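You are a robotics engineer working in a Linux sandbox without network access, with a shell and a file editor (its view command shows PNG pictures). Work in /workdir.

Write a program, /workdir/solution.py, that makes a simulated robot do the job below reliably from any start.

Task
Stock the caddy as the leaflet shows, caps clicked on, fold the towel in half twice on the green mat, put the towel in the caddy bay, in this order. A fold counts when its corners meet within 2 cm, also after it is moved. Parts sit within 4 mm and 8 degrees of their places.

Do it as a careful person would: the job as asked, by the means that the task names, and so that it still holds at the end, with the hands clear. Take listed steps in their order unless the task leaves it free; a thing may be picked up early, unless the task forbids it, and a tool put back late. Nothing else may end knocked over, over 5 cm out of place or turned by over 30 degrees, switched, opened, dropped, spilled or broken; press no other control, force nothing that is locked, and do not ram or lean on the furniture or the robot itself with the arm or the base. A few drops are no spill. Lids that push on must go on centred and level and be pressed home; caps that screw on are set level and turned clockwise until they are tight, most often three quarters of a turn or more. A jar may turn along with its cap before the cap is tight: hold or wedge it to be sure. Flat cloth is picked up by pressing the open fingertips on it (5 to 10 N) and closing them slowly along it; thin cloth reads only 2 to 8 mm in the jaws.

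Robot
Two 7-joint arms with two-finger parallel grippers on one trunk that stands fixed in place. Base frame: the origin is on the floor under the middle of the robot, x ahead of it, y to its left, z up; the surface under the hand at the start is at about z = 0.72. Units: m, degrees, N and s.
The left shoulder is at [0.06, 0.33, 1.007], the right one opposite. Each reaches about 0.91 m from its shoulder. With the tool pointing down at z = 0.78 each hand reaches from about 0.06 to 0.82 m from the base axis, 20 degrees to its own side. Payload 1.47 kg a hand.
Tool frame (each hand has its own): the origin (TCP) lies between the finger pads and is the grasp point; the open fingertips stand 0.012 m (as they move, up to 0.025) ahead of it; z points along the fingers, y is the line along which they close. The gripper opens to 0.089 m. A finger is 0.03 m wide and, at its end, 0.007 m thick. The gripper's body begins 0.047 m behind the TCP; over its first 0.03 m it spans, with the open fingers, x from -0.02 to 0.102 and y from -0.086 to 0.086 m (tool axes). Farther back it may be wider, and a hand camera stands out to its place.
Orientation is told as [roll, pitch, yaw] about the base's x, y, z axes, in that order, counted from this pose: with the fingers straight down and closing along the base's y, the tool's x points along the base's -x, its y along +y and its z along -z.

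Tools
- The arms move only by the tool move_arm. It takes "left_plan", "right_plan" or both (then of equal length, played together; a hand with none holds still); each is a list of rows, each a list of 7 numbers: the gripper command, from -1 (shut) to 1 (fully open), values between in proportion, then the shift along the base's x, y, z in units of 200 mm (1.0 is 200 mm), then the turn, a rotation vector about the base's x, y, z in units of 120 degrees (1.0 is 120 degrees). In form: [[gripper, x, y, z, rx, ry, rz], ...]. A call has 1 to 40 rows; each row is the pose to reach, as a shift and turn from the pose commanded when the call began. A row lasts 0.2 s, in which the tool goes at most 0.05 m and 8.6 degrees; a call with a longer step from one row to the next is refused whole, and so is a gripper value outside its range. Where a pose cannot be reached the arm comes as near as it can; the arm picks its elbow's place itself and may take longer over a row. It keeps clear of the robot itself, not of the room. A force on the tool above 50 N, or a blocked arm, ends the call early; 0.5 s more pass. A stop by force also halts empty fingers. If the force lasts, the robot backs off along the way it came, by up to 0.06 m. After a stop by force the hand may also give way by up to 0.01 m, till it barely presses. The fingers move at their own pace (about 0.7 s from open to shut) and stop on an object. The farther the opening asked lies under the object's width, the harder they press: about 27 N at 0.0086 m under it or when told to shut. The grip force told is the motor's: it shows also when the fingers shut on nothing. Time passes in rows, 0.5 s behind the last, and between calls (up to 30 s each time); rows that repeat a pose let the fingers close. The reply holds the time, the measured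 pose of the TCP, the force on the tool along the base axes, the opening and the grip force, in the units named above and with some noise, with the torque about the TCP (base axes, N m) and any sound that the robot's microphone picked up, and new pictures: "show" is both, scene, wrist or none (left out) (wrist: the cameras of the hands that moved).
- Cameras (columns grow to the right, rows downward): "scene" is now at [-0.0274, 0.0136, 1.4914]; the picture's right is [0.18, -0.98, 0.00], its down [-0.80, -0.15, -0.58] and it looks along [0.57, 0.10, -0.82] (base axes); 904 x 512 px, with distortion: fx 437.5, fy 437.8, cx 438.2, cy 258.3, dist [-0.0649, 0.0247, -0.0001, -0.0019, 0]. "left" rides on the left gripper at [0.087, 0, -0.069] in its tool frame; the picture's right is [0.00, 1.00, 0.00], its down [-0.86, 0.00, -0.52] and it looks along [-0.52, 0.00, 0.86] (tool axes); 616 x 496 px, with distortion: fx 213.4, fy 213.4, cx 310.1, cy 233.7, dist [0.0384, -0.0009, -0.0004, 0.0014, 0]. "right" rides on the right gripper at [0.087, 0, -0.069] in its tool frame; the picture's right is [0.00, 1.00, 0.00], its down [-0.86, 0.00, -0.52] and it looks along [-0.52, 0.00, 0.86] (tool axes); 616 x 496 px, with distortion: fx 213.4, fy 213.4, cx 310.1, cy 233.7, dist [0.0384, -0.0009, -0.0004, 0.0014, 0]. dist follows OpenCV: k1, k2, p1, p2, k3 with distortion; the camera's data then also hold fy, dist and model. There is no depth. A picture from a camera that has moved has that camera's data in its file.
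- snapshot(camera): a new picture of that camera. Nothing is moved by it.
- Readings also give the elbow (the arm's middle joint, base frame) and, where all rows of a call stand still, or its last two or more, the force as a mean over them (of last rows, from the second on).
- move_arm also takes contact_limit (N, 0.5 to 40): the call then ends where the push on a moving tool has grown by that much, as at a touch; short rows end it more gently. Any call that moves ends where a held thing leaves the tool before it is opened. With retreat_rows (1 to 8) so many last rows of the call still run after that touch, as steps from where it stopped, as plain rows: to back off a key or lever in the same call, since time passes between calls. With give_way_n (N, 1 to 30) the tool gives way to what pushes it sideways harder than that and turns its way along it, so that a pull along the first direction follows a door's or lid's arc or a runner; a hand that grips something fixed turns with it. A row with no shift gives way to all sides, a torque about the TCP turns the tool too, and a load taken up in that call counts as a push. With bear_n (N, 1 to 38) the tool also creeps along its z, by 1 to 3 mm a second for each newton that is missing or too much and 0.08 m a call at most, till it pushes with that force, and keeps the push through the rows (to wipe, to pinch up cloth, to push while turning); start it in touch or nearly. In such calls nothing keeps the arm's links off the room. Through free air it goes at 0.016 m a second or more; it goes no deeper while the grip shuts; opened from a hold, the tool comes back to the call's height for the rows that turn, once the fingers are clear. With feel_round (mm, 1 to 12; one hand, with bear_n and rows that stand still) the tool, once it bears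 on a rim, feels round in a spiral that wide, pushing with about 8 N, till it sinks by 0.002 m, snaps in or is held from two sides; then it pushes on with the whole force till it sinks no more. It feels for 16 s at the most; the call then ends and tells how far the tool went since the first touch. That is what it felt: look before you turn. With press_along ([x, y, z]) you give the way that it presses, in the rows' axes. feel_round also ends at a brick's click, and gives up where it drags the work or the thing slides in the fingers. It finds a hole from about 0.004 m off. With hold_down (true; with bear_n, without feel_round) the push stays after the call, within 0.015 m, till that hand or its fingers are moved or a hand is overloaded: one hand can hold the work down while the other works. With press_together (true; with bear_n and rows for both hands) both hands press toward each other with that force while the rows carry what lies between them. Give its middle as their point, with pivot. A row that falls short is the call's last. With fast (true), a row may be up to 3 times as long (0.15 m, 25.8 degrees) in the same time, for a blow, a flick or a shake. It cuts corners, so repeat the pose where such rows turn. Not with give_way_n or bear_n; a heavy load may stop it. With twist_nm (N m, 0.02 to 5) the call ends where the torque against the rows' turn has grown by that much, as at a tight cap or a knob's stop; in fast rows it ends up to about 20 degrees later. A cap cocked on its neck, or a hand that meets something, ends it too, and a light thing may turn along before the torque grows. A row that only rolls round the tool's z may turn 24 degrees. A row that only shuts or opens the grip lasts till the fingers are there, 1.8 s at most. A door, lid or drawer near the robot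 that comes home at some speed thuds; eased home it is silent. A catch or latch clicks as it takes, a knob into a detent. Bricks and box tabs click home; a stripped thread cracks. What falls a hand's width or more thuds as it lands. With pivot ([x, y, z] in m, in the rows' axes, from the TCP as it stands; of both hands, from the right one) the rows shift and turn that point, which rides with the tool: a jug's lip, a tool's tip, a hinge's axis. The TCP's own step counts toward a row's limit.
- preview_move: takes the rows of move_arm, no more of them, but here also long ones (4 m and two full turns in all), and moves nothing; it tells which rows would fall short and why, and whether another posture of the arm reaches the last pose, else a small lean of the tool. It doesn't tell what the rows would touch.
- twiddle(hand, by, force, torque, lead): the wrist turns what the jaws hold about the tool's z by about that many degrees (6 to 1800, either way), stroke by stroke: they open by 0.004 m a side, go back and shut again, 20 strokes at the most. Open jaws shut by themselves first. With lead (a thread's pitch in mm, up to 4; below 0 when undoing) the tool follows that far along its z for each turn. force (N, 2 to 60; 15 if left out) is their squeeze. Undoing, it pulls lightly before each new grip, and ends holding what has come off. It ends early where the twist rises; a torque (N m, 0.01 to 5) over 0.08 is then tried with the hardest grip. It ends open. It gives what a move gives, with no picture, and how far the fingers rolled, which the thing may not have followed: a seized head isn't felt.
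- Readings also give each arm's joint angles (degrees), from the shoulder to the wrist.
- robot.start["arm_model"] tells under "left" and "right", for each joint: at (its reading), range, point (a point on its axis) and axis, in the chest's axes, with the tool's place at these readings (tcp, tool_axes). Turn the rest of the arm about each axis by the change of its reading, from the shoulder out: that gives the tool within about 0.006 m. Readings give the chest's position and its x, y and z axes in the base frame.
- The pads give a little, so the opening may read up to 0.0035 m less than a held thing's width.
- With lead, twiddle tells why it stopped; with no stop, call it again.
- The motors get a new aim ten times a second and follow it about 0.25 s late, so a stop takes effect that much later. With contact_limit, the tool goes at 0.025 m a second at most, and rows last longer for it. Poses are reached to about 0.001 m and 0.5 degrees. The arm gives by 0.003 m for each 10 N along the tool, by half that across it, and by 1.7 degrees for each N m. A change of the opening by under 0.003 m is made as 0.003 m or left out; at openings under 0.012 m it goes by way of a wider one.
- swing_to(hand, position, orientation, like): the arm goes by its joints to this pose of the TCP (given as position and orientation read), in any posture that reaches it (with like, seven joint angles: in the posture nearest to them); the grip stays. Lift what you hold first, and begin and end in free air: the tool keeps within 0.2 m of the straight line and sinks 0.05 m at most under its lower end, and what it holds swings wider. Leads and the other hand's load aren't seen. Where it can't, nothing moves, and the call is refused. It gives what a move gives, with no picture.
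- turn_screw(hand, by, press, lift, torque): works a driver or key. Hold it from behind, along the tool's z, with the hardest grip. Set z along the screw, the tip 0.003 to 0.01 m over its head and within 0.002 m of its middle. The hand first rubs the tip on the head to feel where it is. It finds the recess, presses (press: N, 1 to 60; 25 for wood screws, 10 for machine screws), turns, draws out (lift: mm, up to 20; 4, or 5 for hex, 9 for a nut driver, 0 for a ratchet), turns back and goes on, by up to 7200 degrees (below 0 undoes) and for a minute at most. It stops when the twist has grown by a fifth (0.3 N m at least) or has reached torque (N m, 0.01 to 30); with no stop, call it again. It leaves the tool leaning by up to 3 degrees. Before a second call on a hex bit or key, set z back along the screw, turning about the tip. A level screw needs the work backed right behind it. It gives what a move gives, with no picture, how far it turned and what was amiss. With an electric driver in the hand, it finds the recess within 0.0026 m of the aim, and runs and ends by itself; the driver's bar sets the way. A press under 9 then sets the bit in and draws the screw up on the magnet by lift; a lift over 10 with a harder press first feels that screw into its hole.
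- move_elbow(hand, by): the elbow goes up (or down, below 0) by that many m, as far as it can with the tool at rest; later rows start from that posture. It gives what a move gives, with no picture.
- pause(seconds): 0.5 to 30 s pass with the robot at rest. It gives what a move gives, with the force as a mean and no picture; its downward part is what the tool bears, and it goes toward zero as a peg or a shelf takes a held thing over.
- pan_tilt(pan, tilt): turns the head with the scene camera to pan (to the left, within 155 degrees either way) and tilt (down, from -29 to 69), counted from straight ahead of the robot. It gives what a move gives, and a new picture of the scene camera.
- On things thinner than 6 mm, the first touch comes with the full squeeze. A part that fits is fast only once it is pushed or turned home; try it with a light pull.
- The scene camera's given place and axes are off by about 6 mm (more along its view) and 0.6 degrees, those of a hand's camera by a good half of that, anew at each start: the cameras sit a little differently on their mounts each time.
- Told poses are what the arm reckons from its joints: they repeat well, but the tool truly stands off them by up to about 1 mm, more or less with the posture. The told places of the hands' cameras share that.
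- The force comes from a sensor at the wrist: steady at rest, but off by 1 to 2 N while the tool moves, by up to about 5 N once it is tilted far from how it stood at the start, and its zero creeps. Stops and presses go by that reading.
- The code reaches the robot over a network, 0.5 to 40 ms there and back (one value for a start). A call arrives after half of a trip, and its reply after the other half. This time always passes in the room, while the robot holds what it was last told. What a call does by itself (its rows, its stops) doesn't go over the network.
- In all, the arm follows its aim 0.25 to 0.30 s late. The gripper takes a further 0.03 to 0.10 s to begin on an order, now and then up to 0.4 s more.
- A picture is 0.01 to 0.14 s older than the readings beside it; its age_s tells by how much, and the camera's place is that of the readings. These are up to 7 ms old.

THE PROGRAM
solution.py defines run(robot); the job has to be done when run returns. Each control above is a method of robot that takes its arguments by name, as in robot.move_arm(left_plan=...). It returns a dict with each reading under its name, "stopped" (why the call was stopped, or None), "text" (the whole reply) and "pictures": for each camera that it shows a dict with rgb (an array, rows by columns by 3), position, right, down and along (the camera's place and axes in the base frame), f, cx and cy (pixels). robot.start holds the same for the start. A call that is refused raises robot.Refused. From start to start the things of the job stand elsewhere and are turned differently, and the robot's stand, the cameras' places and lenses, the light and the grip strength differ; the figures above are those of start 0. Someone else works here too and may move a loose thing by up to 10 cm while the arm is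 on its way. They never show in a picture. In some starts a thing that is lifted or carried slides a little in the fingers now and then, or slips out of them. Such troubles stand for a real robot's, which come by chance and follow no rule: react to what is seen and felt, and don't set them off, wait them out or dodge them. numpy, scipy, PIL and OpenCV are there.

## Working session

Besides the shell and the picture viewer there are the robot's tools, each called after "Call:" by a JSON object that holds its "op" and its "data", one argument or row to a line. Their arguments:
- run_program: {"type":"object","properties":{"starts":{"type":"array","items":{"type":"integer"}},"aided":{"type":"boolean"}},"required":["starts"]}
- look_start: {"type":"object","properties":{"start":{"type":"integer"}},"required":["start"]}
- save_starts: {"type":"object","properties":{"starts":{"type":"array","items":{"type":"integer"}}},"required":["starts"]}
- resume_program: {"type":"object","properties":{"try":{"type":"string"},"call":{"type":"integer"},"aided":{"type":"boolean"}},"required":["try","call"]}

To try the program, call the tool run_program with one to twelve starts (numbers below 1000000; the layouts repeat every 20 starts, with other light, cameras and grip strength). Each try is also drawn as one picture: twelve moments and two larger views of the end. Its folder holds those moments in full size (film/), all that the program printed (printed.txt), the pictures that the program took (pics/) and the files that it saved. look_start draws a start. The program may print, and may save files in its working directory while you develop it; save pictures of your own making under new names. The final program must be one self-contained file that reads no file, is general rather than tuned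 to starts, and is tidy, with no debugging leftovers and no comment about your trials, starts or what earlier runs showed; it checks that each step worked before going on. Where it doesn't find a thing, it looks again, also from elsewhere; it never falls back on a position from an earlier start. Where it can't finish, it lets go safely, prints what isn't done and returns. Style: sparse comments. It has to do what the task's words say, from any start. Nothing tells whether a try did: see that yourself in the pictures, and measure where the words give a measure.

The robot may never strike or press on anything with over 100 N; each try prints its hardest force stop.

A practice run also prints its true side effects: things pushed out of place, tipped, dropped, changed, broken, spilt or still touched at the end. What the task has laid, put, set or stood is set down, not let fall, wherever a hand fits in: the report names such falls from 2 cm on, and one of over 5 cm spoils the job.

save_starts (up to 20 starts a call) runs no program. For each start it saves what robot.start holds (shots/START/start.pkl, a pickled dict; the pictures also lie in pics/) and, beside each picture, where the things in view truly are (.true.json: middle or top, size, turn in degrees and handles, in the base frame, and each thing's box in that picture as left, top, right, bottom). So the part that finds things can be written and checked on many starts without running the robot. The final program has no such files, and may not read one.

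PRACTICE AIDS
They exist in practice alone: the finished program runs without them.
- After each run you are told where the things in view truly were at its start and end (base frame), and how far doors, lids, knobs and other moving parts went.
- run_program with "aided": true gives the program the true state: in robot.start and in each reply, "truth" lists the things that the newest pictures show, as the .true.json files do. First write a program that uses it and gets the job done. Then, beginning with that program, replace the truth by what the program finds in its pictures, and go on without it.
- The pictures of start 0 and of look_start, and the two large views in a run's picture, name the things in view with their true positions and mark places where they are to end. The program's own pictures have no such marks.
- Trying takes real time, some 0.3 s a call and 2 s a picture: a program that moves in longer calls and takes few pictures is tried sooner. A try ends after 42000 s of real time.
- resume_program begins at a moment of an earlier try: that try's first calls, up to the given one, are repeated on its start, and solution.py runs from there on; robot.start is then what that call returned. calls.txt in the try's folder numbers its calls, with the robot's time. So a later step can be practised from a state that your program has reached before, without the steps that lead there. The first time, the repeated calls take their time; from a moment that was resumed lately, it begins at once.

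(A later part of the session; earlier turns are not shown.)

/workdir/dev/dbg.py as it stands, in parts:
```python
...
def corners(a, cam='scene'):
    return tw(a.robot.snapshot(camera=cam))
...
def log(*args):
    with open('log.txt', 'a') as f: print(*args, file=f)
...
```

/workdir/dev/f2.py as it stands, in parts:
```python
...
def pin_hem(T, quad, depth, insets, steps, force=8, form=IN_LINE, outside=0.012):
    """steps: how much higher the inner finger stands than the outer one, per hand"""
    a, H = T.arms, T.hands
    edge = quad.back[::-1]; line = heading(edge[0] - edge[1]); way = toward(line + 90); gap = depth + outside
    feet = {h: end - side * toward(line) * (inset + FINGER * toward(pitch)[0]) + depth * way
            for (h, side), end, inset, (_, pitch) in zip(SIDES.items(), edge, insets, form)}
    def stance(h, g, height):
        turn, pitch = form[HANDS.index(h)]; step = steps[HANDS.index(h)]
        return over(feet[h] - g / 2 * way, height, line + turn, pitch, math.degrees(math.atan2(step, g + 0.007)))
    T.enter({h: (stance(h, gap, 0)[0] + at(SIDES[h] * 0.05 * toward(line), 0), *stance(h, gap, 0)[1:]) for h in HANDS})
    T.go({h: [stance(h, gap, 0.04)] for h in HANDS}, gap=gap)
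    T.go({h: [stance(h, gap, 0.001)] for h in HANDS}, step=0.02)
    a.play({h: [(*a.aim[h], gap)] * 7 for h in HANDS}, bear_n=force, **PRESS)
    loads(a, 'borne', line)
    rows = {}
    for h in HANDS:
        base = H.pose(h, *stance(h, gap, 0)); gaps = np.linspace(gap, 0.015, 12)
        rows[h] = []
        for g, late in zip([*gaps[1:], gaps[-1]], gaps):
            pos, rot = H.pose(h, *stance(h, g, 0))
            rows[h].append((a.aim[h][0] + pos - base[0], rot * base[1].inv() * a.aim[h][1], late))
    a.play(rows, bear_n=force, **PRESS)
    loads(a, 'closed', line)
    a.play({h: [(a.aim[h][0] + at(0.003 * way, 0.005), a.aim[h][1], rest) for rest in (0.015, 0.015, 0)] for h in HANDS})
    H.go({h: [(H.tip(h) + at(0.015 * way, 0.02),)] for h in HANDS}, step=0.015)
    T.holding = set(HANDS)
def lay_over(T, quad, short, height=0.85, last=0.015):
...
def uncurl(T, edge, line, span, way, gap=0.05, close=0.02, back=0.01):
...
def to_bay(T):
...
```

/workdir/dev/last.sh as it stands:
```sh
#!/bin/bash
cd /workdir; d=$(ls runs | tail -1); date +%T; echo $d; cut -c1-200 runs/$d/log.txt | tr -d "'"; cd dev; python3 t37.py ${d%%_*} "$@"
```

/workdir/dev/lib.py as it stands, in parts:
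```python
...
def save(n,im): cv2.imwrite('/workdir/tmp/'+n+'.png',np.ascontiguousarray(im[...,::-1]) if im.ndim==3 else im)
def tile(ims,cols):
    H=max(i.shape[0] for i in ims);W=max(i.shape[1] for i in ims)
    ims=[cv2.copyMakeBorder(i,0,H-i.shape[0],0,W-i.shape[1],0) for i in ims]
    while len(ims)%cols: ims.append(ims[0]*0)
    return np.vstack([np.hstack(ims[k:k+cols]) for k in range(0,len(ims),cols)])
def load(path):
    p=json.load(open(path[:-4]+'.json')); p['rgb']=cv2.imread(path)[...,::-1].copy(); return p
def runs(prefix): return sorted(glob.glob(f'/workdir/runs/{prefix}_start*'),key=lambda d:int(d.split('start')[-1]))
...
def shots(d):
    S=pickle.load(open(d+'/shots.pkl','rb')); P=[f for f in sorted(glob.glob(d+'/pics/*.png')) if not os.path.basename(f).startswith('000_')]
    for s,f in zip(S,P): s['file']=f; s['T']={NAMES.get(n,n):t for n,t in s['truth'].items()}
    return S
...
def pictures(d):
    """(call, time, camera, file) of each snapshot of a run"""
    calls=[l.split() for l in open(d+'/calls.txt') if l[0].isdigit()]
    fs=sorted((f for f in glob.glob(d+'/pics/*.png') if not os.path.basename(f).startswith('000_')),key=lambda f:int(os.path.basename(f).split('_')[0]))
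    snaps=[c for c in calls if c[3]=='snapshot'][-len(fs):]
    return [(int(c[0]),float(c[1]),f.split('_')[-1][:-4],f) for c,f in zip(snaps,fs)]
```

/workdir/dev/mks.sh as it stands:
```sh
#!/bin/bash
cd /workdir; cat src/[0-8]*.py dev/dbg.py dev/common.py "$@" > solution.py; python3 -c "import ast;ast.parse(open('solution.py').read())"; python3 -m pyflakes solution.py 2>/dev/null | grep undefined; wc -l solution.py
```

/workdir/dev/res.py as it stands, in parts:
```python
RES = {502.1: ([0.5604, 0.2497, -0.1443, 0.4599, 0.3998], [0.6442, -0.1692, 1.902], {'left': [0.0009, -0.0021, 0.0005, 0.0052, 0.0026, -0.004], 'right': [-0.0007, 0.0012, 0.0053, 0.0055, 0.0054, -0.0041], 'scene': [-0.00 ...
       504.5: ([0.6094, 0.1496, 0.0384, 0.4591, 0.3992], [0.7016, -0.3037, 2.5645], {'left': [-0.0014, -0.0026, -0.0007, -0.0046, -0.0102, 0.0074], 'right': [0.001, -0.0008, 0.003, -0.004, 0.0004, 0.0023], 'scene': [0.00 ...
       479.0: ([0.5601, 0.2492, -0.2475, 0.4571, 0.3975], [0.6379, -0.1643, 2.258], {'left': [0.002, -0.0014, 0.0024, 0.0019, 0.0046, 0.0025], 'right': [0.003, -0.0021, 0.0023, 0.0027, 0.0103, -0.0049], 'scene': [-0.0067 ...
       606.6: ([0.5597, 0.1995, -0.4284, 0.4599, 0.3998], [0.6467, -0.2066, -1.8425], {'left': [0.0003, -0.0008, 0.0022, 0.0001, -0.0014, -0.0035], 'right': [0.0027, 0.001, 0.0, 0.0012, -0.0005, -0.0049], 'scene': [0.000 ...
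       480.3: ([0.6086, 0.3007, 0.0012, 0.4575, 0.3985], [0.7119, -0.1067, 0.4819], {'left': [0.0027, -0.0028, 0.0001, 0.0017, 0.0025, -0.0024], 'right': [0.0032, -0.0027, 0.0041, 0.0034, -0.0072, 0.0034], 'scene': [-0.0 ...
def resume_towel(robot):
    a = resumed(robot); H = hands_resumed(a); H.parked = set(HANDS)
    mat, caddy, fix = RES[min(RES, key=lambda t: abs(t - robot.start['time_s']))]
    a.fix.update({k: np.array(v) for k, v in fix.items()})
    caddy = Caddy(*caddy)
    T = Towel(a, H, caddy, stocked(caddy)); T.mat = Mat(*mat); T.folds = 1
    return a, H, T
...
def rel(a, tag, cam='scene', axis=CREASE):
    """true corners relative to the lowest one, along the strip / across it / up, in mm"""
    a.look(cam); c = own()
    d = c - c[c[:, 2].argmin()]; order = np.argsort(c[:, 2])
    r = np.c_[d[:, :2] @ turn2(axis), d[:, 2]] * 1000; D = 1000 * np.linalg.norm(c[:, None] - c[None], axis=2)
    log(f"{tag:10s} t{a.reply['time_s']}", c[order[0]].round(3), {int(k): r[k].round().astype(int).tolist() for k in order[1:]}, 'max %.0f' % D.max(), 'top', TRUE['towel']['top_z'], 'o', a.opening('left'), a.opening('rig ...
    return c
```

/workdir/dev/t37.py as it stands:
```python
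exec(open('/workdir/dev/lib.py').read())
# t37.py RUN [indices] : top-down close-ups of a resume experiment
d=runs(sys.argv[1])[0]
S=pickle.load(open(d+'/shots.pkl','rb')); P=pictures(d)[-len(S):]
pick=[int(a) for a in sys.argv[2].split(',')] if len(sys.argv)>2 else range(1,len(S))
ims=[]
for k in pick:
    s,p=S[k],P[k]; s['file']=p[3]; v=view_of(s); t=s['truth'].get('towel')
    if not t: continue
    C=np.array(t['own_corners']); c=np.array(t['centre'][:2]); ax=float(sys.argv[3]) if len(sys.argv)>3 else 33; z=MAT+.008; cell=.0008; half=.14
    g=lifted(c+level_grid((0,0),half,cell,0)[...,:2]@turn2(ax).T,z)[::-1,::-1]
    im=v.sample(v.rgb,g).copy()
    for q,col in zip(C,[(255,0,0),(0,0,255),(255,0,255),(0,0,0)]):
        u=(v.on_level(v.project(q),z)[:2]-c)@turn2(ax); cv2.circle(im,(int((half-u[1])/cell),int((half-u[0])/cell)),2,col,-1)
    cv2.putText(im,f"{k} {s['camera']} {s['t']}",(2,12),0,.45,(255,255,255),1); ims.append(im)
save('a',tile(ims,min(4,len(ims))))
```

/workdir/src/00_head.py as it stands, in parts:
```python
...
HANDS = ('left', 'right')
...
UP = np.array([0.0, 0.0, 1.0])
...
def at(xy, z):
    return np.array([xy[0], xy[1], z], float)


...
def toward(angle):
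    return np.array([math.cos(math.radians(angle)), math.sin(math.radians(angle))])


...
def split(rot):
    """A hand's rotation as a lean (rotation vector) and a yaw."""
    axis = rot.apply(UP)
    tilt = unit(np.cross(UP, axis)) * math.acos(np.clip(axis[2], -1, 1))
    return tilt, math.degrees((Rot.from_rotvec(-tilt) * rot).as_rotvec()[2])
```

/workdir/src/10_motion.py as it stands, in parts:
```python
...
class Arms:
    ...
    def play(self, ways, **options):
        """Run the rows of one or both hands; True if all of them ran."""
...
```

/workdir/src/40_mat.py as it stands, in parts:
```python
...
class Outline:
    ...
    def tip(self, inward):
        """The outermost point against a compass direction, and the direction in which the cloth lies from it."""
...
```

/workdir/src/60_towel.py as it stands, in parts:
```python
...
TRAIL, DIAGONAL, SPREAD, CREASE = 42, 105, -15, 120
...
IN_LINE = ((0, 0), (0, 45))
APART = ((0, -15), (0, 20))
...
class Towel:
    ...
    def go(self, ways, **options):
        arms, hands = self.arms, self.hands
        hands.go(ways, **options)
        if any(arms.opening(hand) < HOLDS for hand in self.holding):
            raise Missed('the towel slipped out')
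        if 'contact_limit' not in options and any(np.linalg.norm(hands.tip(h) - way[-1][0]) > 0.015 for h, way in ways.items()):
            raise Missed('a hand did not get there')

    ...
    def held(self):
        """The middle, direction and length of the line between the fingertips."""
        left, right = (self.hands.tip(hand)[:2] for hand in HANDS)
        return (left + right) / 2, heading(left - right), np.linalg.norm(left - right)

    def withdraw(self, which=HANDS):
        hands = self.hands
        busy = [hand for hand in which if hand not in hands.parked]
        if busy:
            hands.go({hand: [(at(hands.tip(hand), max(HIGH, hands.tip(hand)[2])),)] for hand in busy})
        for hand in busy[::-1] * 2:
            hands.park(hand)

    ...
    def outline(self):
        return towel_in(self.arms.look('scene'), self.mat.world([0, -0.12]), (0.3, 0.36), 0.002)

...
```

```bash
cd /workdir && dev/last.sh 1,3,4,5,6,8,10,11
```

```text
18:11:50
039_start202
   true [[0.653, 0.178, 0.723], [0.487, 0.425, 0.723], [0.49, 0.425, 0.725], [0.653, 0.177, 0.725]] open 0.51 top 0.74 DIST [2, 4, 296, 297, 298, 298]
    borne [(l, z 0.8, F, 7.5, M 0.07, 0.0691), (r, z 10.7, F, 7.8, M -0.35, 0.0688)]
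    closed [(l, z 1.4, F, 6.8, M -0.07, 0.0152), (r, z 11.7, F, 8.4, M -0.19, 0.0152)]
hem        t524.6 [0.487 0.425 0.723] {2: [-6, -5, 2], 0: [-237, 17, 18], 3: [-239, 2, 21]} max 239 top 0.77 o 0.0072 0.0067
placed     t528.5 [0.487 0.425 0.723] {2: [-6, -5, 2], 0: [-64, 18, 13], 3: [-59, 5, 13]} max 67 top 0.763 o 0.0072 0.0064
combed     t533.6 [0.487 0.425 0.723] {2: [-6, -5, 2], 3: [21, -1, 15], 0: [-30, 11, 19]} max 52 top 0.756 o 0.04 0.0397
    borne [(l, z 3.9, F, 6.0, M -0.12, 0.0509), (r, z 10.5, F, 7.6, M 0.06, 0.0504)]
pinched    t539.9 [0.487 0.425 0.723] {2: [-9, -5, 2], 3: [2, -2, 13], 0: [-44, 8, 30]} max 54 top 0.754 o 0.0301 0.0296
pinched    t541.7 [0.487 0.425 0.723] {2: [-5, -5, 1], 3: [20, -1, 16], 0: [-34, 10, 20]} max 55 top 0.755 o 0.0504 0.0496
uncurled   t543.7 [0.487 0.425 0.723] {2: [-5, -5, 2], 3: [22, -1, 10], 0: [-33, 10, 20]} max 57 top 0.755 o 0.0499 0.0496
[[0.339, 0.343], [0.415, 0.224], [0.589, 0.31], [0.471, 0.439]]
    borne [(l, z 4.5, F, 7.0, M -0.35, 0.0691), (r, z 5.8, F, 8.3, M -0.32, 0.0685)]
    closed [(l, z 5.7, F, 8.2, M -0.31, 0.0157), (r, z 6.4, F, 8.7, M -0.18, 0.0157)]
hem        t575.1 [0.486 0.426 0.723] {2: [10, -3, 2], 3: [36, 5, 4], 0: [-15, 9, 22]} max 54 top 0.776 o 0.0064 0.0056
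hang       t581.7 [ 0.563 -0.069  0.752] {3: [22, -19, 14], 2: [-7, -27, 33], 0: [17, -41, 65]} max 78 top 0.924 o 0.0048 0.0051
laid       t586.5 [ 0.568 -0.038  0.726] {1: [23, 27, 1], 0: [-18, -15, 4], 3: [30, 12, 12]} max 59 top 0.774 o 0.0048 0.0051
released   t589.2 [ 0.545 -0.065  0.726] {2: [-24, -27, 0], 0: [-38, -40, 3], 3: [8, -15, 10]} max 55 top 0.758 o 0.0301 0.0304
```

View /workdir/tmp/a.png

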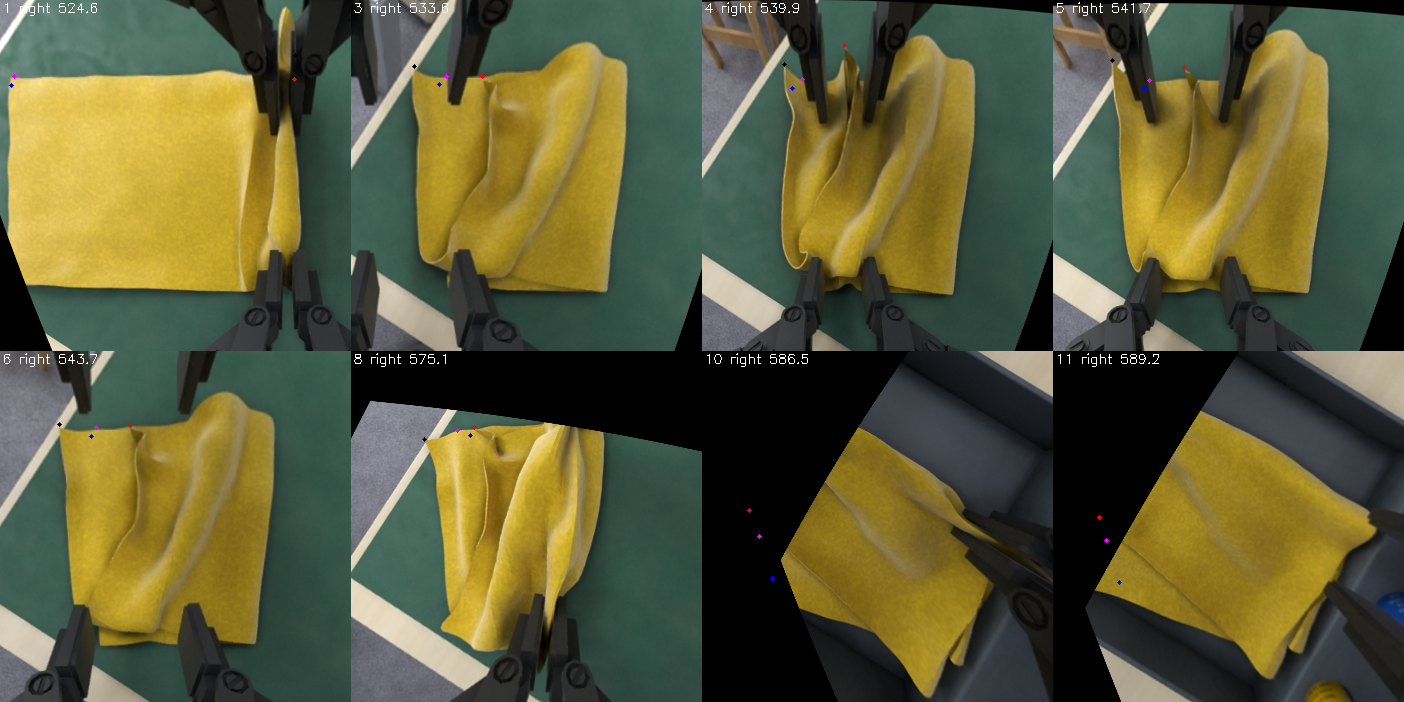

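```bash
cd /workdir/dev && python3 - <<'E'
exec(open('/workdir/dev/lib.py').read())
ims=[]
for r in ('038','039'):
    d=runs(r)[0]; P=pictures(d); S=pickle.load(open(d+'/shots.pkl','rb')); P=P[-len(S):]
    for k in (1,2,3):
        im=load(P[k][3])['rgb']; ims.append(cv2.resize(im[60:330,160:460],None,fx=1.7,fy=1.7,interpolation=cv2.INTER_CUBIC))
save('a',tile(ims,3))
E
```

```text
(no output)
```

View /workdir/tmp/a.png

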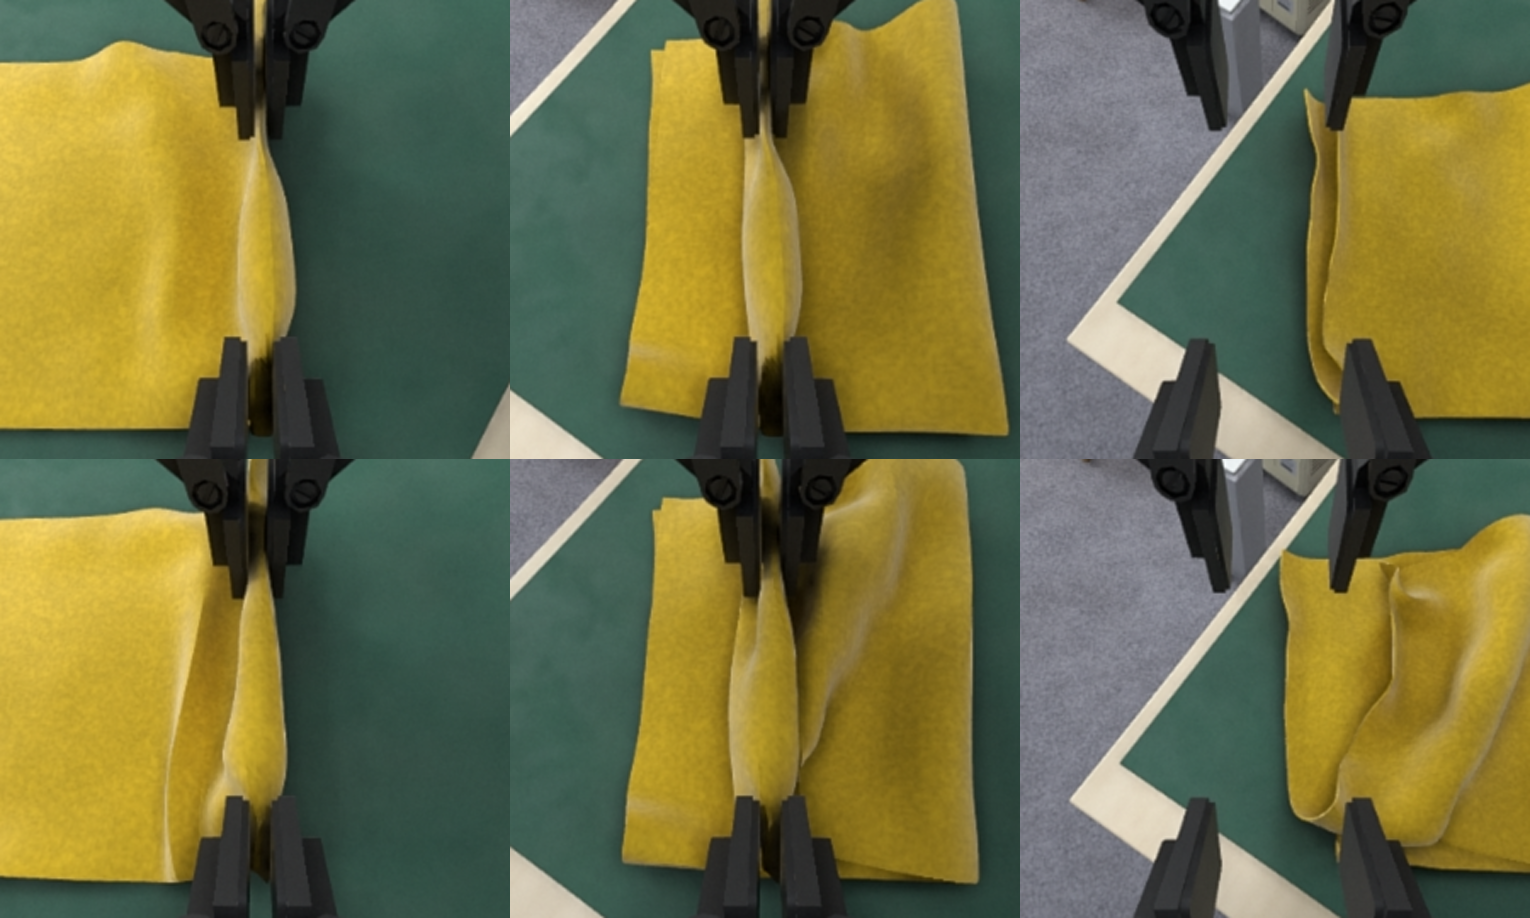

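```bash
cd /workdir && ls -d runs/02[0-7]_*; for d in runs/023_*; do echo $d; grep -v "^ *!!" $d/log.txt | tail -22 | cut -c1-210; done; sed -n '/^def run/,$p' runs/023_*/solution.py | head -70
```

```text
runs/020_start2
runs/021_start2
runs/022_start2
runs/023_start2
runs/024_start2
runs/025_start2
runs/026_start2
runs/027_start2
runs/023_start2
{'left': (np.float64(0.2), np.float64(-0.2), np.float64(0.1)), 'right': (np.float64(-0.3), np.float64(29.8), np.float64(-0.2))}
hang mean [0.448 0.245 0.764] rel [[-23, 8, 6], [21, -1, -24], [34, -13, -8], [-30, 5, 27]] max xy 66 3d 75 open 0.09 top 0.919 o 0.0033 0.0029
span 0.17638868904767008
taut mean [0.454 0.248 0.763] rel [[-19, 10, 4], [24, -1, -23], [25, -11, -7], [-32, 2, 26]] max xy 58 3d 74 open 0.08 top 0.917 o 0.0033 0.0029
laid mean [0.463 0.336 0.726] rel [[-6, 15, 6], [26, 25, 2], [13, 2, -3], [-34, -42, -3]] max xy 90 3d 90 open 0.27 top 0.757 o 0.0033 0.0029
right off mean [0.463 0.336 0.726] rel [[-6, 15, 6], [26, 25, 2], [13, 2, -3], [-34, -42, -3]] max xy 90 3d 90 open 0.28 top 0.757 o 0.0033 0.0196
hung by M mean [0.47  0.3   0.788] rel [[22, -1, -8], [8, -15, -3], [-26, -23, 8], [-4, 40, 4]] max xy 67 3d 67 open 0.12 top 1.003 o 0.0029 0.0196
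   towel [[0.492, 0.299, 0.78], [0.478, 0.284, 0.785], [0.444, 0.276, 0.797], [0.466, 0.34, 0.792]] open 0.12 top 1.003 sides [0.05  0.021 0.037 0.068]
relaid mean [0.448 0.29  0.728] rel [[1, 3, 2], [-15, -27, -4], [-32, -41, 5], [45, 66, -1]] max xy 132 3d 132 open 0.21 top 0.767 o 0.0029 0.0196
free mean [0.448 0.29  0.728] rel [[1, 4, 2], [-14, -27, -2], [-32, -42, -2], [46, 66, 1]] max xy 134 3d 134 open 0.22 top 0.768 o 0.02 0.0196
end mean [0.448 0.29  0.728] rel [[1, 4, 2], [-14, -27, -2], [-32, -42, -2], [46, 66, 1]] max xy 134 3d 134 open 0.22 top 0.768 o 0.02 0.0196
def run(robot):
    a, T, H = start2(robot)
    log(H.bearing)
    L, R = H.tip('left'), H.tip('right')
    spread_of(a, 'hang')
    H.go({'left': [(L + [0.02, 0, 0],)]}, step=0.005, contact_limit=1.5)
    L = H.tip('left') - [0.002, 0, 0]; log('span', L[0] - R[0])
    spread_of(a, 'taut')
    path = ((0.36, 0.19, 0), (0.36, 0.15, 10), (0.335, 0.115, 20), (0.28, 0.075, 30), (0.21, 0.025, 40), (0.2, 0.016, 40))
    H.go({h: [(np.array([x, y, MAT + z]), 0, p, r) for y, z, r in path] for h, x, p in (('left', L[0], 0), ('right', R[0], 30))}, step=0.02)
    spread_of(a, 'laid', 'right')
    a.play({'right': [(*a.aim['right'], 0.02)]})
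    H.go({'right': [(H.tip('right') + [-0.03, 0, 0.005],), (H.tip('right') + [-0.05, 0, 0.1], 0, 30, 0)]}, step=0.02)
    spread_of(a, 'right off', 'right')
    H.go({'right': [(np.array([0.35, 0.1, 0.95]), 45, 35, 0)]})
    H.go({'left': [(H.tip('left') + [-0.04, 0.05, 0.1], 0, 0, 0), (np.array([0.5, 0.3, MAT + 0.27]), 0, 0, 0)]}, step=0.03)
    spread_of(a, 'hung by M', 'right'); corners(a)
    w = unit([0.18, -0.15])
    H.go({'left': [(at(np.array([0.45, 0.33]) + s * w, MAT + z), 0, 0, r) for s, z, r in ((0, 0.24, 0), (0.01, 0.2, 5), (0.06, 0.16, 15), (0.15, 0.085, 30), (0.215, 0.02, 40))]}, step=0.02)
    spread_of(a, 'relaid', 'right')
    a.play({'left': [(*a.aim['left'], 0.02)]})
    H.go({'left': [(H.tip('left') + [0.02, -0.01, 0.005],), (H.tip('left') + [0.03, -0.01, 0.1], 0, 0, 0)]}, step=0.02)
    spread_of(a, 'free', 'right')
    for h in ('right', 'left'): H.park(h)
    spread_of(a, 'end')
```

```bash
cd /workdir && d=$(ls -d runs/023_* | head -1); ls $d/pics | grep png | tail -14 | tr '\n' ' '; python3 - <<E
import cv2,glob,numpy as np
fs=sorted(glob.glob('$d/pics/*.png'))[-12:]
ims=[]
for f in fs:
    im=cv2.imread(f)
    im=im[60:360,180:560] if 'scene' in f else cv2.resize(im,(380,300))
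    cv2.putText(im:=im.copy(),f.split('/')[-1],(2,12),0,.45,(255,255,255),1); ims.append(im)
while len(ims)%4: ims.append(ims[0]*0)
cv2.imwrite('tmp/a.png',np.vstack([np.hstack(ims[k:k+4]) for k in range(0,len(ims),4)]))
E
```

```text
170_scene.png 171_scene.png 173_scene.png 175_right.png 178_right.png 182_right.png 183_scene.png 185_right.png 188_right.png 192_scene.png 
```

View /workdir/tmp/a.png

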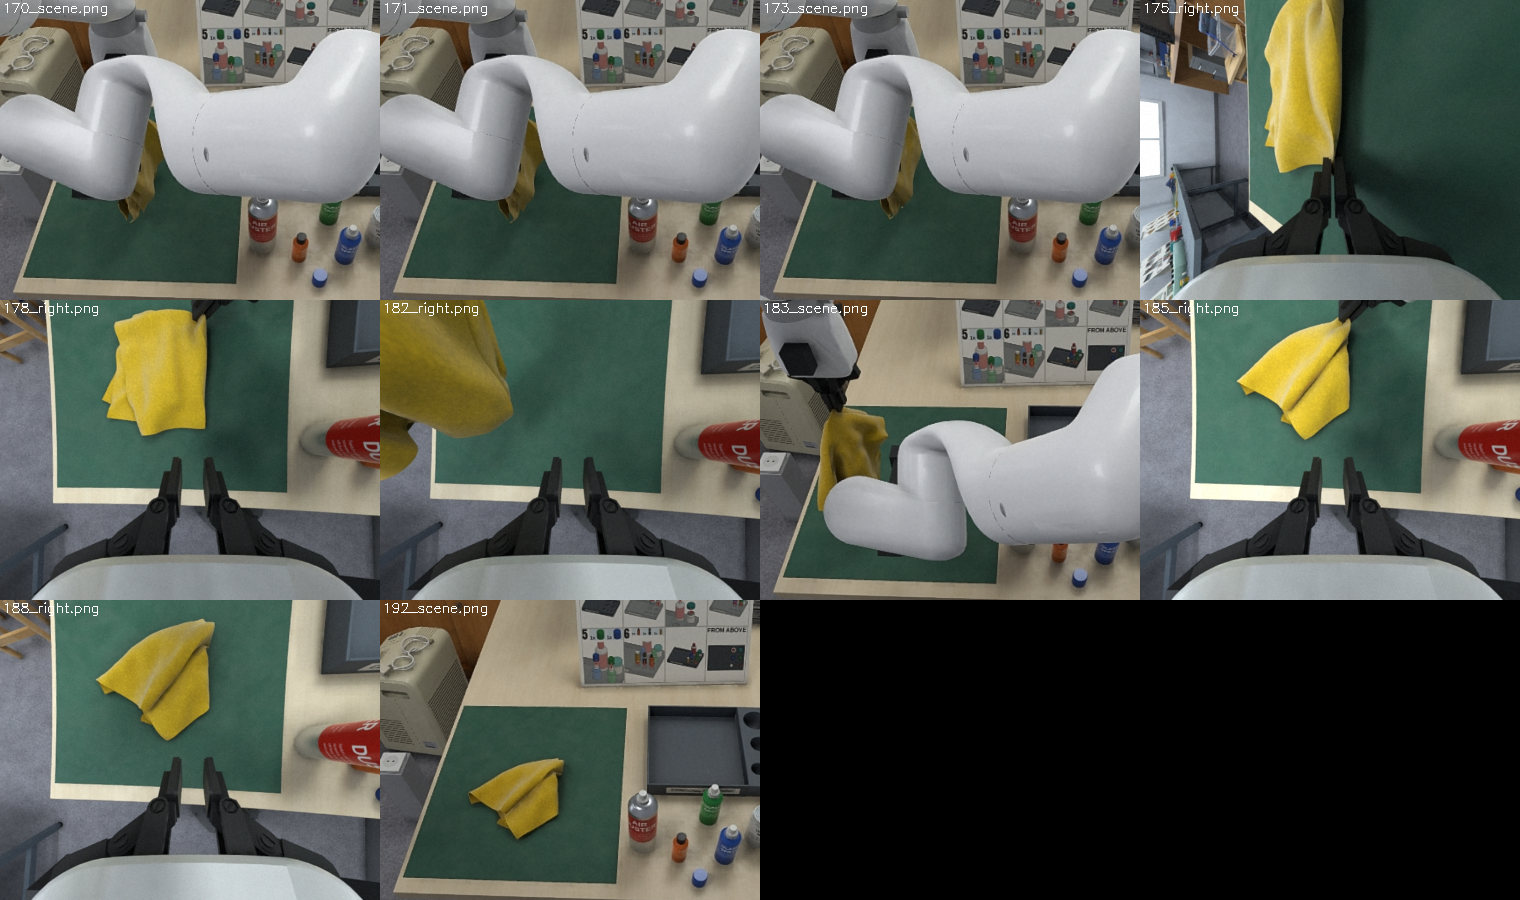

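```bash
cd /workdir && tail -26 runs/038_start202/calls.txt | tr '\n' ';'; head -3 runs/038_start202/calls.txt
```

```text
272 497.7 s move_arm;273 500.4 s swing_to;274 502.1 s swing_to;275 502.2 s snapshot;276 505.5 s swing_to;277 508.3 s swing_to;278 510.9 s move_arm;279 512.0 s move_arm;280 513.9 s move_arm;281 516.9 s move_arm;282 523.3 s move_arm;283 524.8 s move_arm;284 524.8 s snapshot;285 529.0 s move_arm;286 529.0 s snapshot;287 530.1 s move_arm;288 532.7 s move_arm;289 534.3 s move_arm;290 534.3 s snapshot;291 535.7 s move_arm;292 536.9 s move_arm;293 540.2 s move_arm;294 540.2 s snapshot;295 541.9 s move_arm;296 542.0 s snapshot;297 542.0 s snapshot;1 3.0 s swing_to
2 6.1 s swing_to
3 6.1 s snapshot
```

```bash
cd /workdir && python3 - <<'E'
s=open('/workdir/dev/f2.py').read()
s=s.replace("""    a.play({h: [(a.aim[h][0] + at(0.003 * way, 0.005), a.aim[h][1], rest) for rest in (0.015, 0.015, 0)] for h in HANDS})
    H.go({h: [(H.tip(h) + at(0.015 * way, 0.02),)] for h in HANDS}, step=0.015)
""","""    a.play({h: [(a.aim[h][0] + 0.005 * UP, a.aim[h][1], rest) for rest in (0.015, 0.015, 0)] for h in HANDS})
    H.go({h: [(H.tip(h) + 0.02 * UP,)] for h in HANDS}, step=0.015)
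""")
open('/workdir/dev/f2.py','w').write(s)
s=open('/workdir/dev/res.py').read()
s=s.replace("def resume_towel(robot):","def resume_towel(robot, key=None):").replace("RES[min(RES,","RES[key or min(RES,").replace("H.parked = set(HANDS)","H.parked = set() if key else set(HANDS)")
open('/workdir/dev/res.py','w').write(s)
E
cat > dev/e39.py <<'E'

@guarded
def run(robot):
    a, H, T = resume_towel(robot, 502.1)
    middle, line, span = T.held(); way = toward(line + 90); ax = line + 90
    H.bearing = {h: (line, f[1], 0) for h, f in zip(HANDS, IN_LINE)}
    c = rel(a, 'combed', 'right', ax)
    edge = middle + (c[0, :2] - middle) @ way * way
    uncurl(T, edge + 0.013 * toward(line), line, span + 0.026, way, back=0.006)
    rel(a, 'uncurled', 'right', ax)
    T.withdraw()
    quad = T.outline().quad(CREASE, 0.008); log(quad.corners.round(3).tolist())
    pin_hem(T, quad, 0.056, (0.012, 0.012), (0.004, 0.004), form=APART)
    rel(a, 'hem', 'right', ax)
    to_bay(T)
E
dev/mks.sh dev/res.py dev/f2.py dev/e39.py; python3 dev/mock3.py 300
```

```text
2033 solution.py
 3: [0, 1, 2]} max 298 top 0.74 o 0.003 0.003
laid       t546.2 [0.653 0.178 0.723] {1: [158, -252, 0], 2: [155, -252, 2], 3: [0, 1, 2]} max 298 top 0.74 o 0.003 0.003
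released   t548.4000000000001 [0.653 0.178 0.723] {1: [158, -252, 0], 2: [155, -252, 2], 3: [0, 1, 2]} max 298 top 0.74 o 0.03 0.03

time 47.80000000000007
```

Call:
{"op": "resume_program", "data": {
  "try": "038_start202",
  "call": 289,
  "aided": true
}}

```text
start 202: the program ran to its end; ended at 588 s after 31 calls; force stops 0; side effects: none; picture: runs/040_start202/film.png
truly, at the start (base frame, m): cleaning caddy middle [0.645, -0.17, 0.738], turned -88.0 degrees; air duster can middle [0.42, 0.004, 0.8], turned -12.0 degrees; wipes pot middle [0.436, -0.22, 0.761], turned 5.0 degrees; blue spray bottle middle [0.393, -0.152, 0.772], turned -2.0 degrees; green spray bottle middle [0.479, -0.127, 0.772], turned -2.0 degrees; swab tube middle [0.351, -0.301, 0.759], turned 92.0 degrees; keyboard brush middle [0.384, -0.356, 0.76], turned -135.0 degrees; label remover bottle middle [0.39, -0.065, 0.757], turned 38.0 degrees; blue spray cap middle [0.34, -0.101, 0.733], turned 177.0 degrees; green spray cap middle [0.37, -0.242, 0.733], turned -146.0 degrees; red spray cap middle [0.327, -0.353, 0.733], turned -12.0 degrees; teal pot lid middle [0.472, -0.326, 0.728], turned -70.0 degrees; towel middle [0.505, 0.295, 0.74], its own corners [[0.535, 0.346, 0.723], [0.598, 0.261, 0.76], [0.581, 0.204, 0.723], [0.371, 0.29, 0.723]], 30% lying open; green mat top [0.56, 0.25, 0.722], turned -90.0 degrees; caddy bay top [0.643, -0.1, 0.725], turned -88.0 degrees
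truly, at the end (base frame, m): cleaning caddy middle [0.645, -0.17, 0.738], turned -88.0 degrees; air duster can middle [0.72, -0.236, 0.805], turned -12.0 degrees; wipes pot middle [0.72, -0.306, 0.766], turned 4.0 degrees; blue spray bottle middle [0.647, -0.239, 0.777], turned -1.0 degrees; green spray bottle middle [0.65, -0.309, 0.777], turned -3.0 degrees; swab tube middle [0.576, -0.229, 0.764], turned 107.0 degrees; keyboard brush middle [0.578, -0.276, 0.765], turned -135.0 degrees; label remover bottle middle [0.579, -0.321, 0.762], turned 38.0 degrees; blue spray cap middle [0.647, -0.239, 0.821], turned 178.0 degrees; green spray cap middle [0.65, -0.309, 0.821], turned -149.0 degrees; red spray cap middle [0.72, -0.236, 0.878], turned 63.0 degrees; teal pot lid middle [0.72, -0.306, 0.804], turned -70.0 degrees; towel middle [0.634, -0.095, 0.732], its own corners [[0.576, -0.015, 0.738], [0.572, -0.002, 0.726], [0.588, -0.001, 0.726], [0.565, -0.02, 0.743]], 26% lying open; green mat top [0.56, 0.25, 0.722], turned -90.0 degrees; caddy bay top [0.643, -0.1, 0.725], turned -88.0 degrees; leaflet middle [0.968, -0.036, 0.853], turned -87.0 degrees
```

```bash
cd /workdir && dev/last.sh 0,1,2,3,4,5,7,8
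```

```text
18:27:23
040_start202
combed     t534.3 [0.488 0.424 0.723] {2: [-8, -3, 2], 0: [-4, 1, 15], 3: [8, 2, 16]} max 22 top 0.751 o 0.04 0.04
    borne [(l, z 4.3, F, 6.8, M -0.05, 0.0504), (r, z 12.3, F, 6.7, M -0.01, 0.0504)]
pinched    t541.3 [0.488 0.424 0.723] {2: [-14, -4, 1], 0: [-24, -1, 2], 3: [0, 0, 15]} max 28 top 0.743 o 0.0291 0.0301
pinched    t543.1 [0.488 0.424 0.723] {2: [-9, -5, 1], 0: [-6, -1, 2], 3: [9, 1, 8]} max 20 top 0.743 o 0.0504 0.0499
uncurled   t544.5 [0.488 0.424 0.723] {2: [-9, -4, 2], 0: [-6, 0, 6], 3: [9, 3, 15]} max 23 top 0.743 o 0.0499 0.0496
[[0.339, 0.336], [0.418, 0.211], [0.573, 0.31], [0.486, 0.425]]
    borne [(l, z 5.2, F, 8.4, M -0.10, 0.0691), (r, z 5.7, F, 8.1, M -0.29, 0.0688)]
    closed [(l, z 6.0, F, 8.1, M -0.27, 0.0152), (r, z 6.3, F, 8.7, M -0.26, 0.0163)]
hem        t573.2 [0.487 0.424 0.723] {2: [-4, -3, 2], 0: [-7, 0, 7], 3: [7, 3, 16]} max 19 top 0.778 o 0.0109 0.0096
hang       t578.8 [ 0.548 -0.003  0.788] {3: [10, 18, 6], 2: [-8, -9, 20], 0: [5, 11, 23]} max 35 top 0.925 o 0.0099 0.0088
laid       t583.5 [ 0.573 -0.002  0.726] {2: [-16, 0, 0], 0: [-5, 13, 14], 3: [6, 18, 20]} max 35 top 0.778 o 0.0099 0.0088
released   t586.1 [ 0.572 -0.002  0.726] {2: [-16, 0, 0], 0: [-4, 13, 12], 3: [8, 18, 17]} max 34 top 0.755 o 0.0301 0.0301
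```

View /workdir/tmp/a.png

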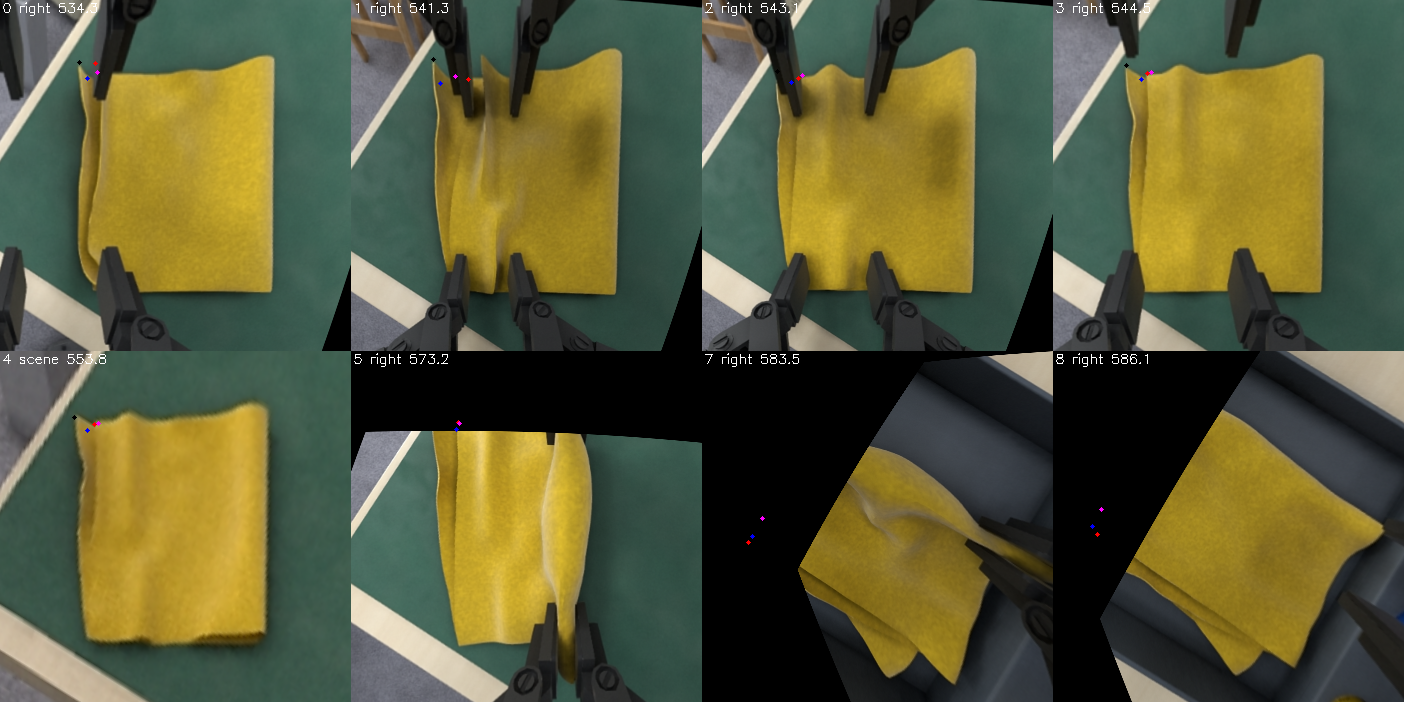

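```bash
cd /workdir
cat dev/t_bay.py; sed -n 1,60p src/35_grips.py; python3 - <<'E'
import pickle,numpy as np
L=pickle.load(open('/workdir/tmp/layouts.pkl','rb'))
for k in range(20): print(k,np.round(L[k]['mat'],2),np.round(L[k]['caddy'],3),end=' | ')
E
```

```text
import sys; sys.path.insert(0,'/workdir/dev')
exec(open('/workdir/dev/lib.py').read())
from scipy.spatial import cKDTree
L=pickle.load(open('/workdir/tmp/layouts.pkl','rb'))
S=pickle.load(open('/workdir/shots/0/start.pkl','rb'))
class R: start=S
A=Arms(R); H=Hands(A)
def setup(k):
    caddy=Caddy(*L[k]['caddy']); s=Stocker.__new__(Stocker); s.caddy,s.bodies=caddy,{}
    for n in ORDER: s.bodies[n]=s.seat(n)
    return caddy,list(s.bodies.values())
def ev(x,k,span=0.128):
    caddy,bodies=SET[k]
    across=(caddy.yaw+90)%180; way=toward(across-90)
    out=[1,1,1]
    for s,hh,gap in ((0,0.012,0.024),(0,0.05,0.024),(0.06,0.07,0),(0.1,0.1,0),(0.135,0.14,0)):
        end=caddy.world(BAY)-x[7]/1000*way+x[6]/1000*toward(across)
        st=pair(end+s*way,hh,across,span,(x[:3],x[3:6])); cl={}
        for h in HANDS:
            pos,rot=H.pose(h,*st[h]); full=cl[h]=pos+np.vstack(hand_points(gap))@tool_axes(rot).T
            out[1]=min(out[1],*(body_distance(full,b).min() for b in bodies))
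            uv=caddy.local(full[:,:2]); outside=np.linalg.norm(np.maximum(np.abs(uv)-CADDY_HALF,0),axis=-1); inside=(BAY_HALF-np.abs(uv-BAY)).min(-1)
            out[2]=min(out[2],np.where(full[:,2]<CADDY_TOP,inside,np.hypot(outside+np.maximum(inside,0),full[:,2]-CADDY_TOP)).min())
        out[0]=min(out[0],cKDTree(cl['left']).query(cl['right'])[0].min())
    return np.array(out)*1000
SET={k:setup(k) for k in (0,6,9,17)}
if __name__=='__main__':
  for ks in ((0,6),(9,)):
    x0=np.array([-135,25,0,-45,25,0,0.,50])
    def f(x):
        e=np.min([ev(x,k) for k in ks],0)
        return -(np.minimum(e-[10,0,-8],[16,22,14]).min()+0.1*np.minimum(e,[25,20,10]).sum())+0.04*np.abs(x-x0).sum()
    r=optimize.differential_evolution(f,[(-180,-100),(-10,40),(-20,20),(-80,0),(-10,40),(-20,20),(-8,8),(35,55)],maxiter=50,popsize=8,seed=1,polish=False)
    print(ks,r.x.round(),[ev(r.x,k).round() for k in ks])


# ---------------------------------------------------------------- choosing grips

SPINS = np.arange(-345, 15, 15)
# Heights over a part's foot at which the fingers may end, best first.
GRIPS = {'can': (0.09, 0.102), 'pot': (0.04, 0.052), 'blue bottle': (0.042, 0.056), 'green bottle': (0.042, 0.056),
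         'remover': (0.037, 0.042), 'swab tube': (0.042, 0.058), 'brush': (0.038, 0.058), 'lid': (0.003,),
         'red cap': (0.005, 0.013), 'blue cap': (0.005, 0.013), 'green cap': (0.005, 0.013)}


def finger_reach(gap):
    return math.sqrt(0.05 ** 2 - ((gap - 0.02) / 2) ** 2) - 0.0245


def tool_axes(rot):
    return rot.as_matrix() @ TOOL_AT_REST


def hand_points(gap):
    """Points on the surface of a hand, in tool axes: (fingers, everything else)."""
    tip = finger_reach(gap)
    fingers = [(x, side * (gap / 2 + thick), tip - back) for side in (-1, 1) for x in np.linspace(-0.015, 0.015, 5)
               for back, thick in ((0, 0), (0, 0.007), (0.01, 0.013), (0.02, 0.013), (0.032, 0.013), (0.045, 0.013))]
    elbow = [np.interp(gap, (0, 0.026, 0.05, 0.066, 0.089), values) for values in
             ((0.052, 0.063, 0.074, 0.08, 0.088), (-0.04, -0.047, -0.053, -0.06, -0.071))]
    link = [*np.linspace((gap / 2 + 0.013, tip - 0.03), elbow, 7), *np.linspace(elbow, (0.051, -0.1), 4)[1:]]
    rest = [(x, side * y, z) for y, z in link for side in (-1, 1) for x in (-0.007, 0.007)]
    rest += [(x, y, -0.047) for x in np.linspace(-0.022, 0.022, 5) for y in np.linspace(-0.051, 0.051, 9)]
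    rest += [(side * np.interp(-z, (0.047, 0.11), (0.022, 0.036)), y, z) for side in (-1, 1)
             for y in np.linspace(-0.051, 0.051, 7) for z in np.arange(-0.062, -0.16, -0.015)]
    rest += [(*(0.045 * toward(a)), z) for a in range(0, 360, 30) for z in np.arange(-0.17, -0.27, -0.02)]
    rest += [(x, y, z) for x, z in ((0.05, -0.085), (0.065, -0.08), (0.078, -0.074), (0.09, -0.068), (0.1, -0.068),
                                    (0.111, -0.075), (0.111, -0.09), (0.1, -0.105)) for y in (-0.017, 0, 0.017)]
    return np.array(fingers), np.array(rest)


def room_for(points, bodies, caddy):
    """Least distance of each set of points from the bodies, the caddy and the leaflet that stands behind it."""
    uv = caddy.local(points[..., :2])
    outside = np.linalg.norm(np.maximum(np.abs(uv) - CADDY_HALF, 0), axis=-1)
    inside = np.clip((BAY_HALF - np.abs(uv - BAY)).min(-1), 0, np.maximum(points[..., 2] - CADDY_FLOOR, 0) * 5)
    room = np.hypot(outside + inside, np.maximum(points[..., 2] - CADDY_TOP, 0) * 2)
    room = np.minimum(room, np.minimum(caddy.xy[0] + 0.2 - points[..., 0], (points[..., 2] - TABLE) * 5))
    middle = points.reshape(-1, 3).mean(0)
    for body in bodies:
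        if np.linalg.norm(body.foot[:2] - middle[:2]) < 0.33:
            room = np.minimum(room, body_distance(points, body))
    return room.min(-1)


def spins_on(body):
    """The hand's turns about a part's axis that are worth trying; on a lying part the fingers stay about level."""
    if abs(body.axis[2]) > 0.9:
        return SPINS
    return (heading(body.axis) + np.add.outer([0, 180], [0, -10, 10, -19, 19]).ravel()) % 360 - 360


class Grip:
    """How a part is held: at a pitch to the fingers, which end at a height over its foot and reach depth past its axis."""
0 [0.56 0.35] [ 0.64  -0.042 -1.   ] | 1 [0.61 0.3 ] [ 0.688 -0.146 -2.   ] | 2 [0.56 0.25] [ 0.645 -0.17   2.   ] | 3 [0.56 0.25] [ 0.641 -0.196 -3.   ] | 4 [0.61 0.3 ] [ 0.712 -0.107  0.   ] | 5 [0.61 0.25] [ 0.7   -0.185  1.   ] | 6 [0.66 0.15] [ 0.735 -0.253  4.   ] | 7 [0.61 0.25] [ 0.694 -0.186 -3.   ] | 8 [0.56 0.25] [ 0.638 -0.165  2.   ] | 9 [0.56 0.26] [ 6.31e-01 -1.69e-01  1.78e+02] | 10 [0.66 0.3 ] [ 0.755 -0.104  1.   ] | 11 [0.56 0.2 ] [ 0.648 -0.208 -2.   ] | 12 [0.56 0.25] [ 0.65 -0.2   5.  ] | 13 [0.56 0.25] [ 0.634 -0.146 -4.   ] | 14 [0.62 0.16] [ 0.702 -0.304  3.   ] | 15 [0.56 0.3 ] [ 0.651 -0.126 -2.   ] | 16 [0.56 0.25] [ 0.655 -0.183  1.   ] | 17 [0.56 0.1 ] [ 0.645 -0.307  1.   ] | 18 [0.56 0.25] [ 0.634 -0.146 -1.   ] | 19 [0.56 0.2 ] [ 0.647 -0.253  1.   ] | 
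```

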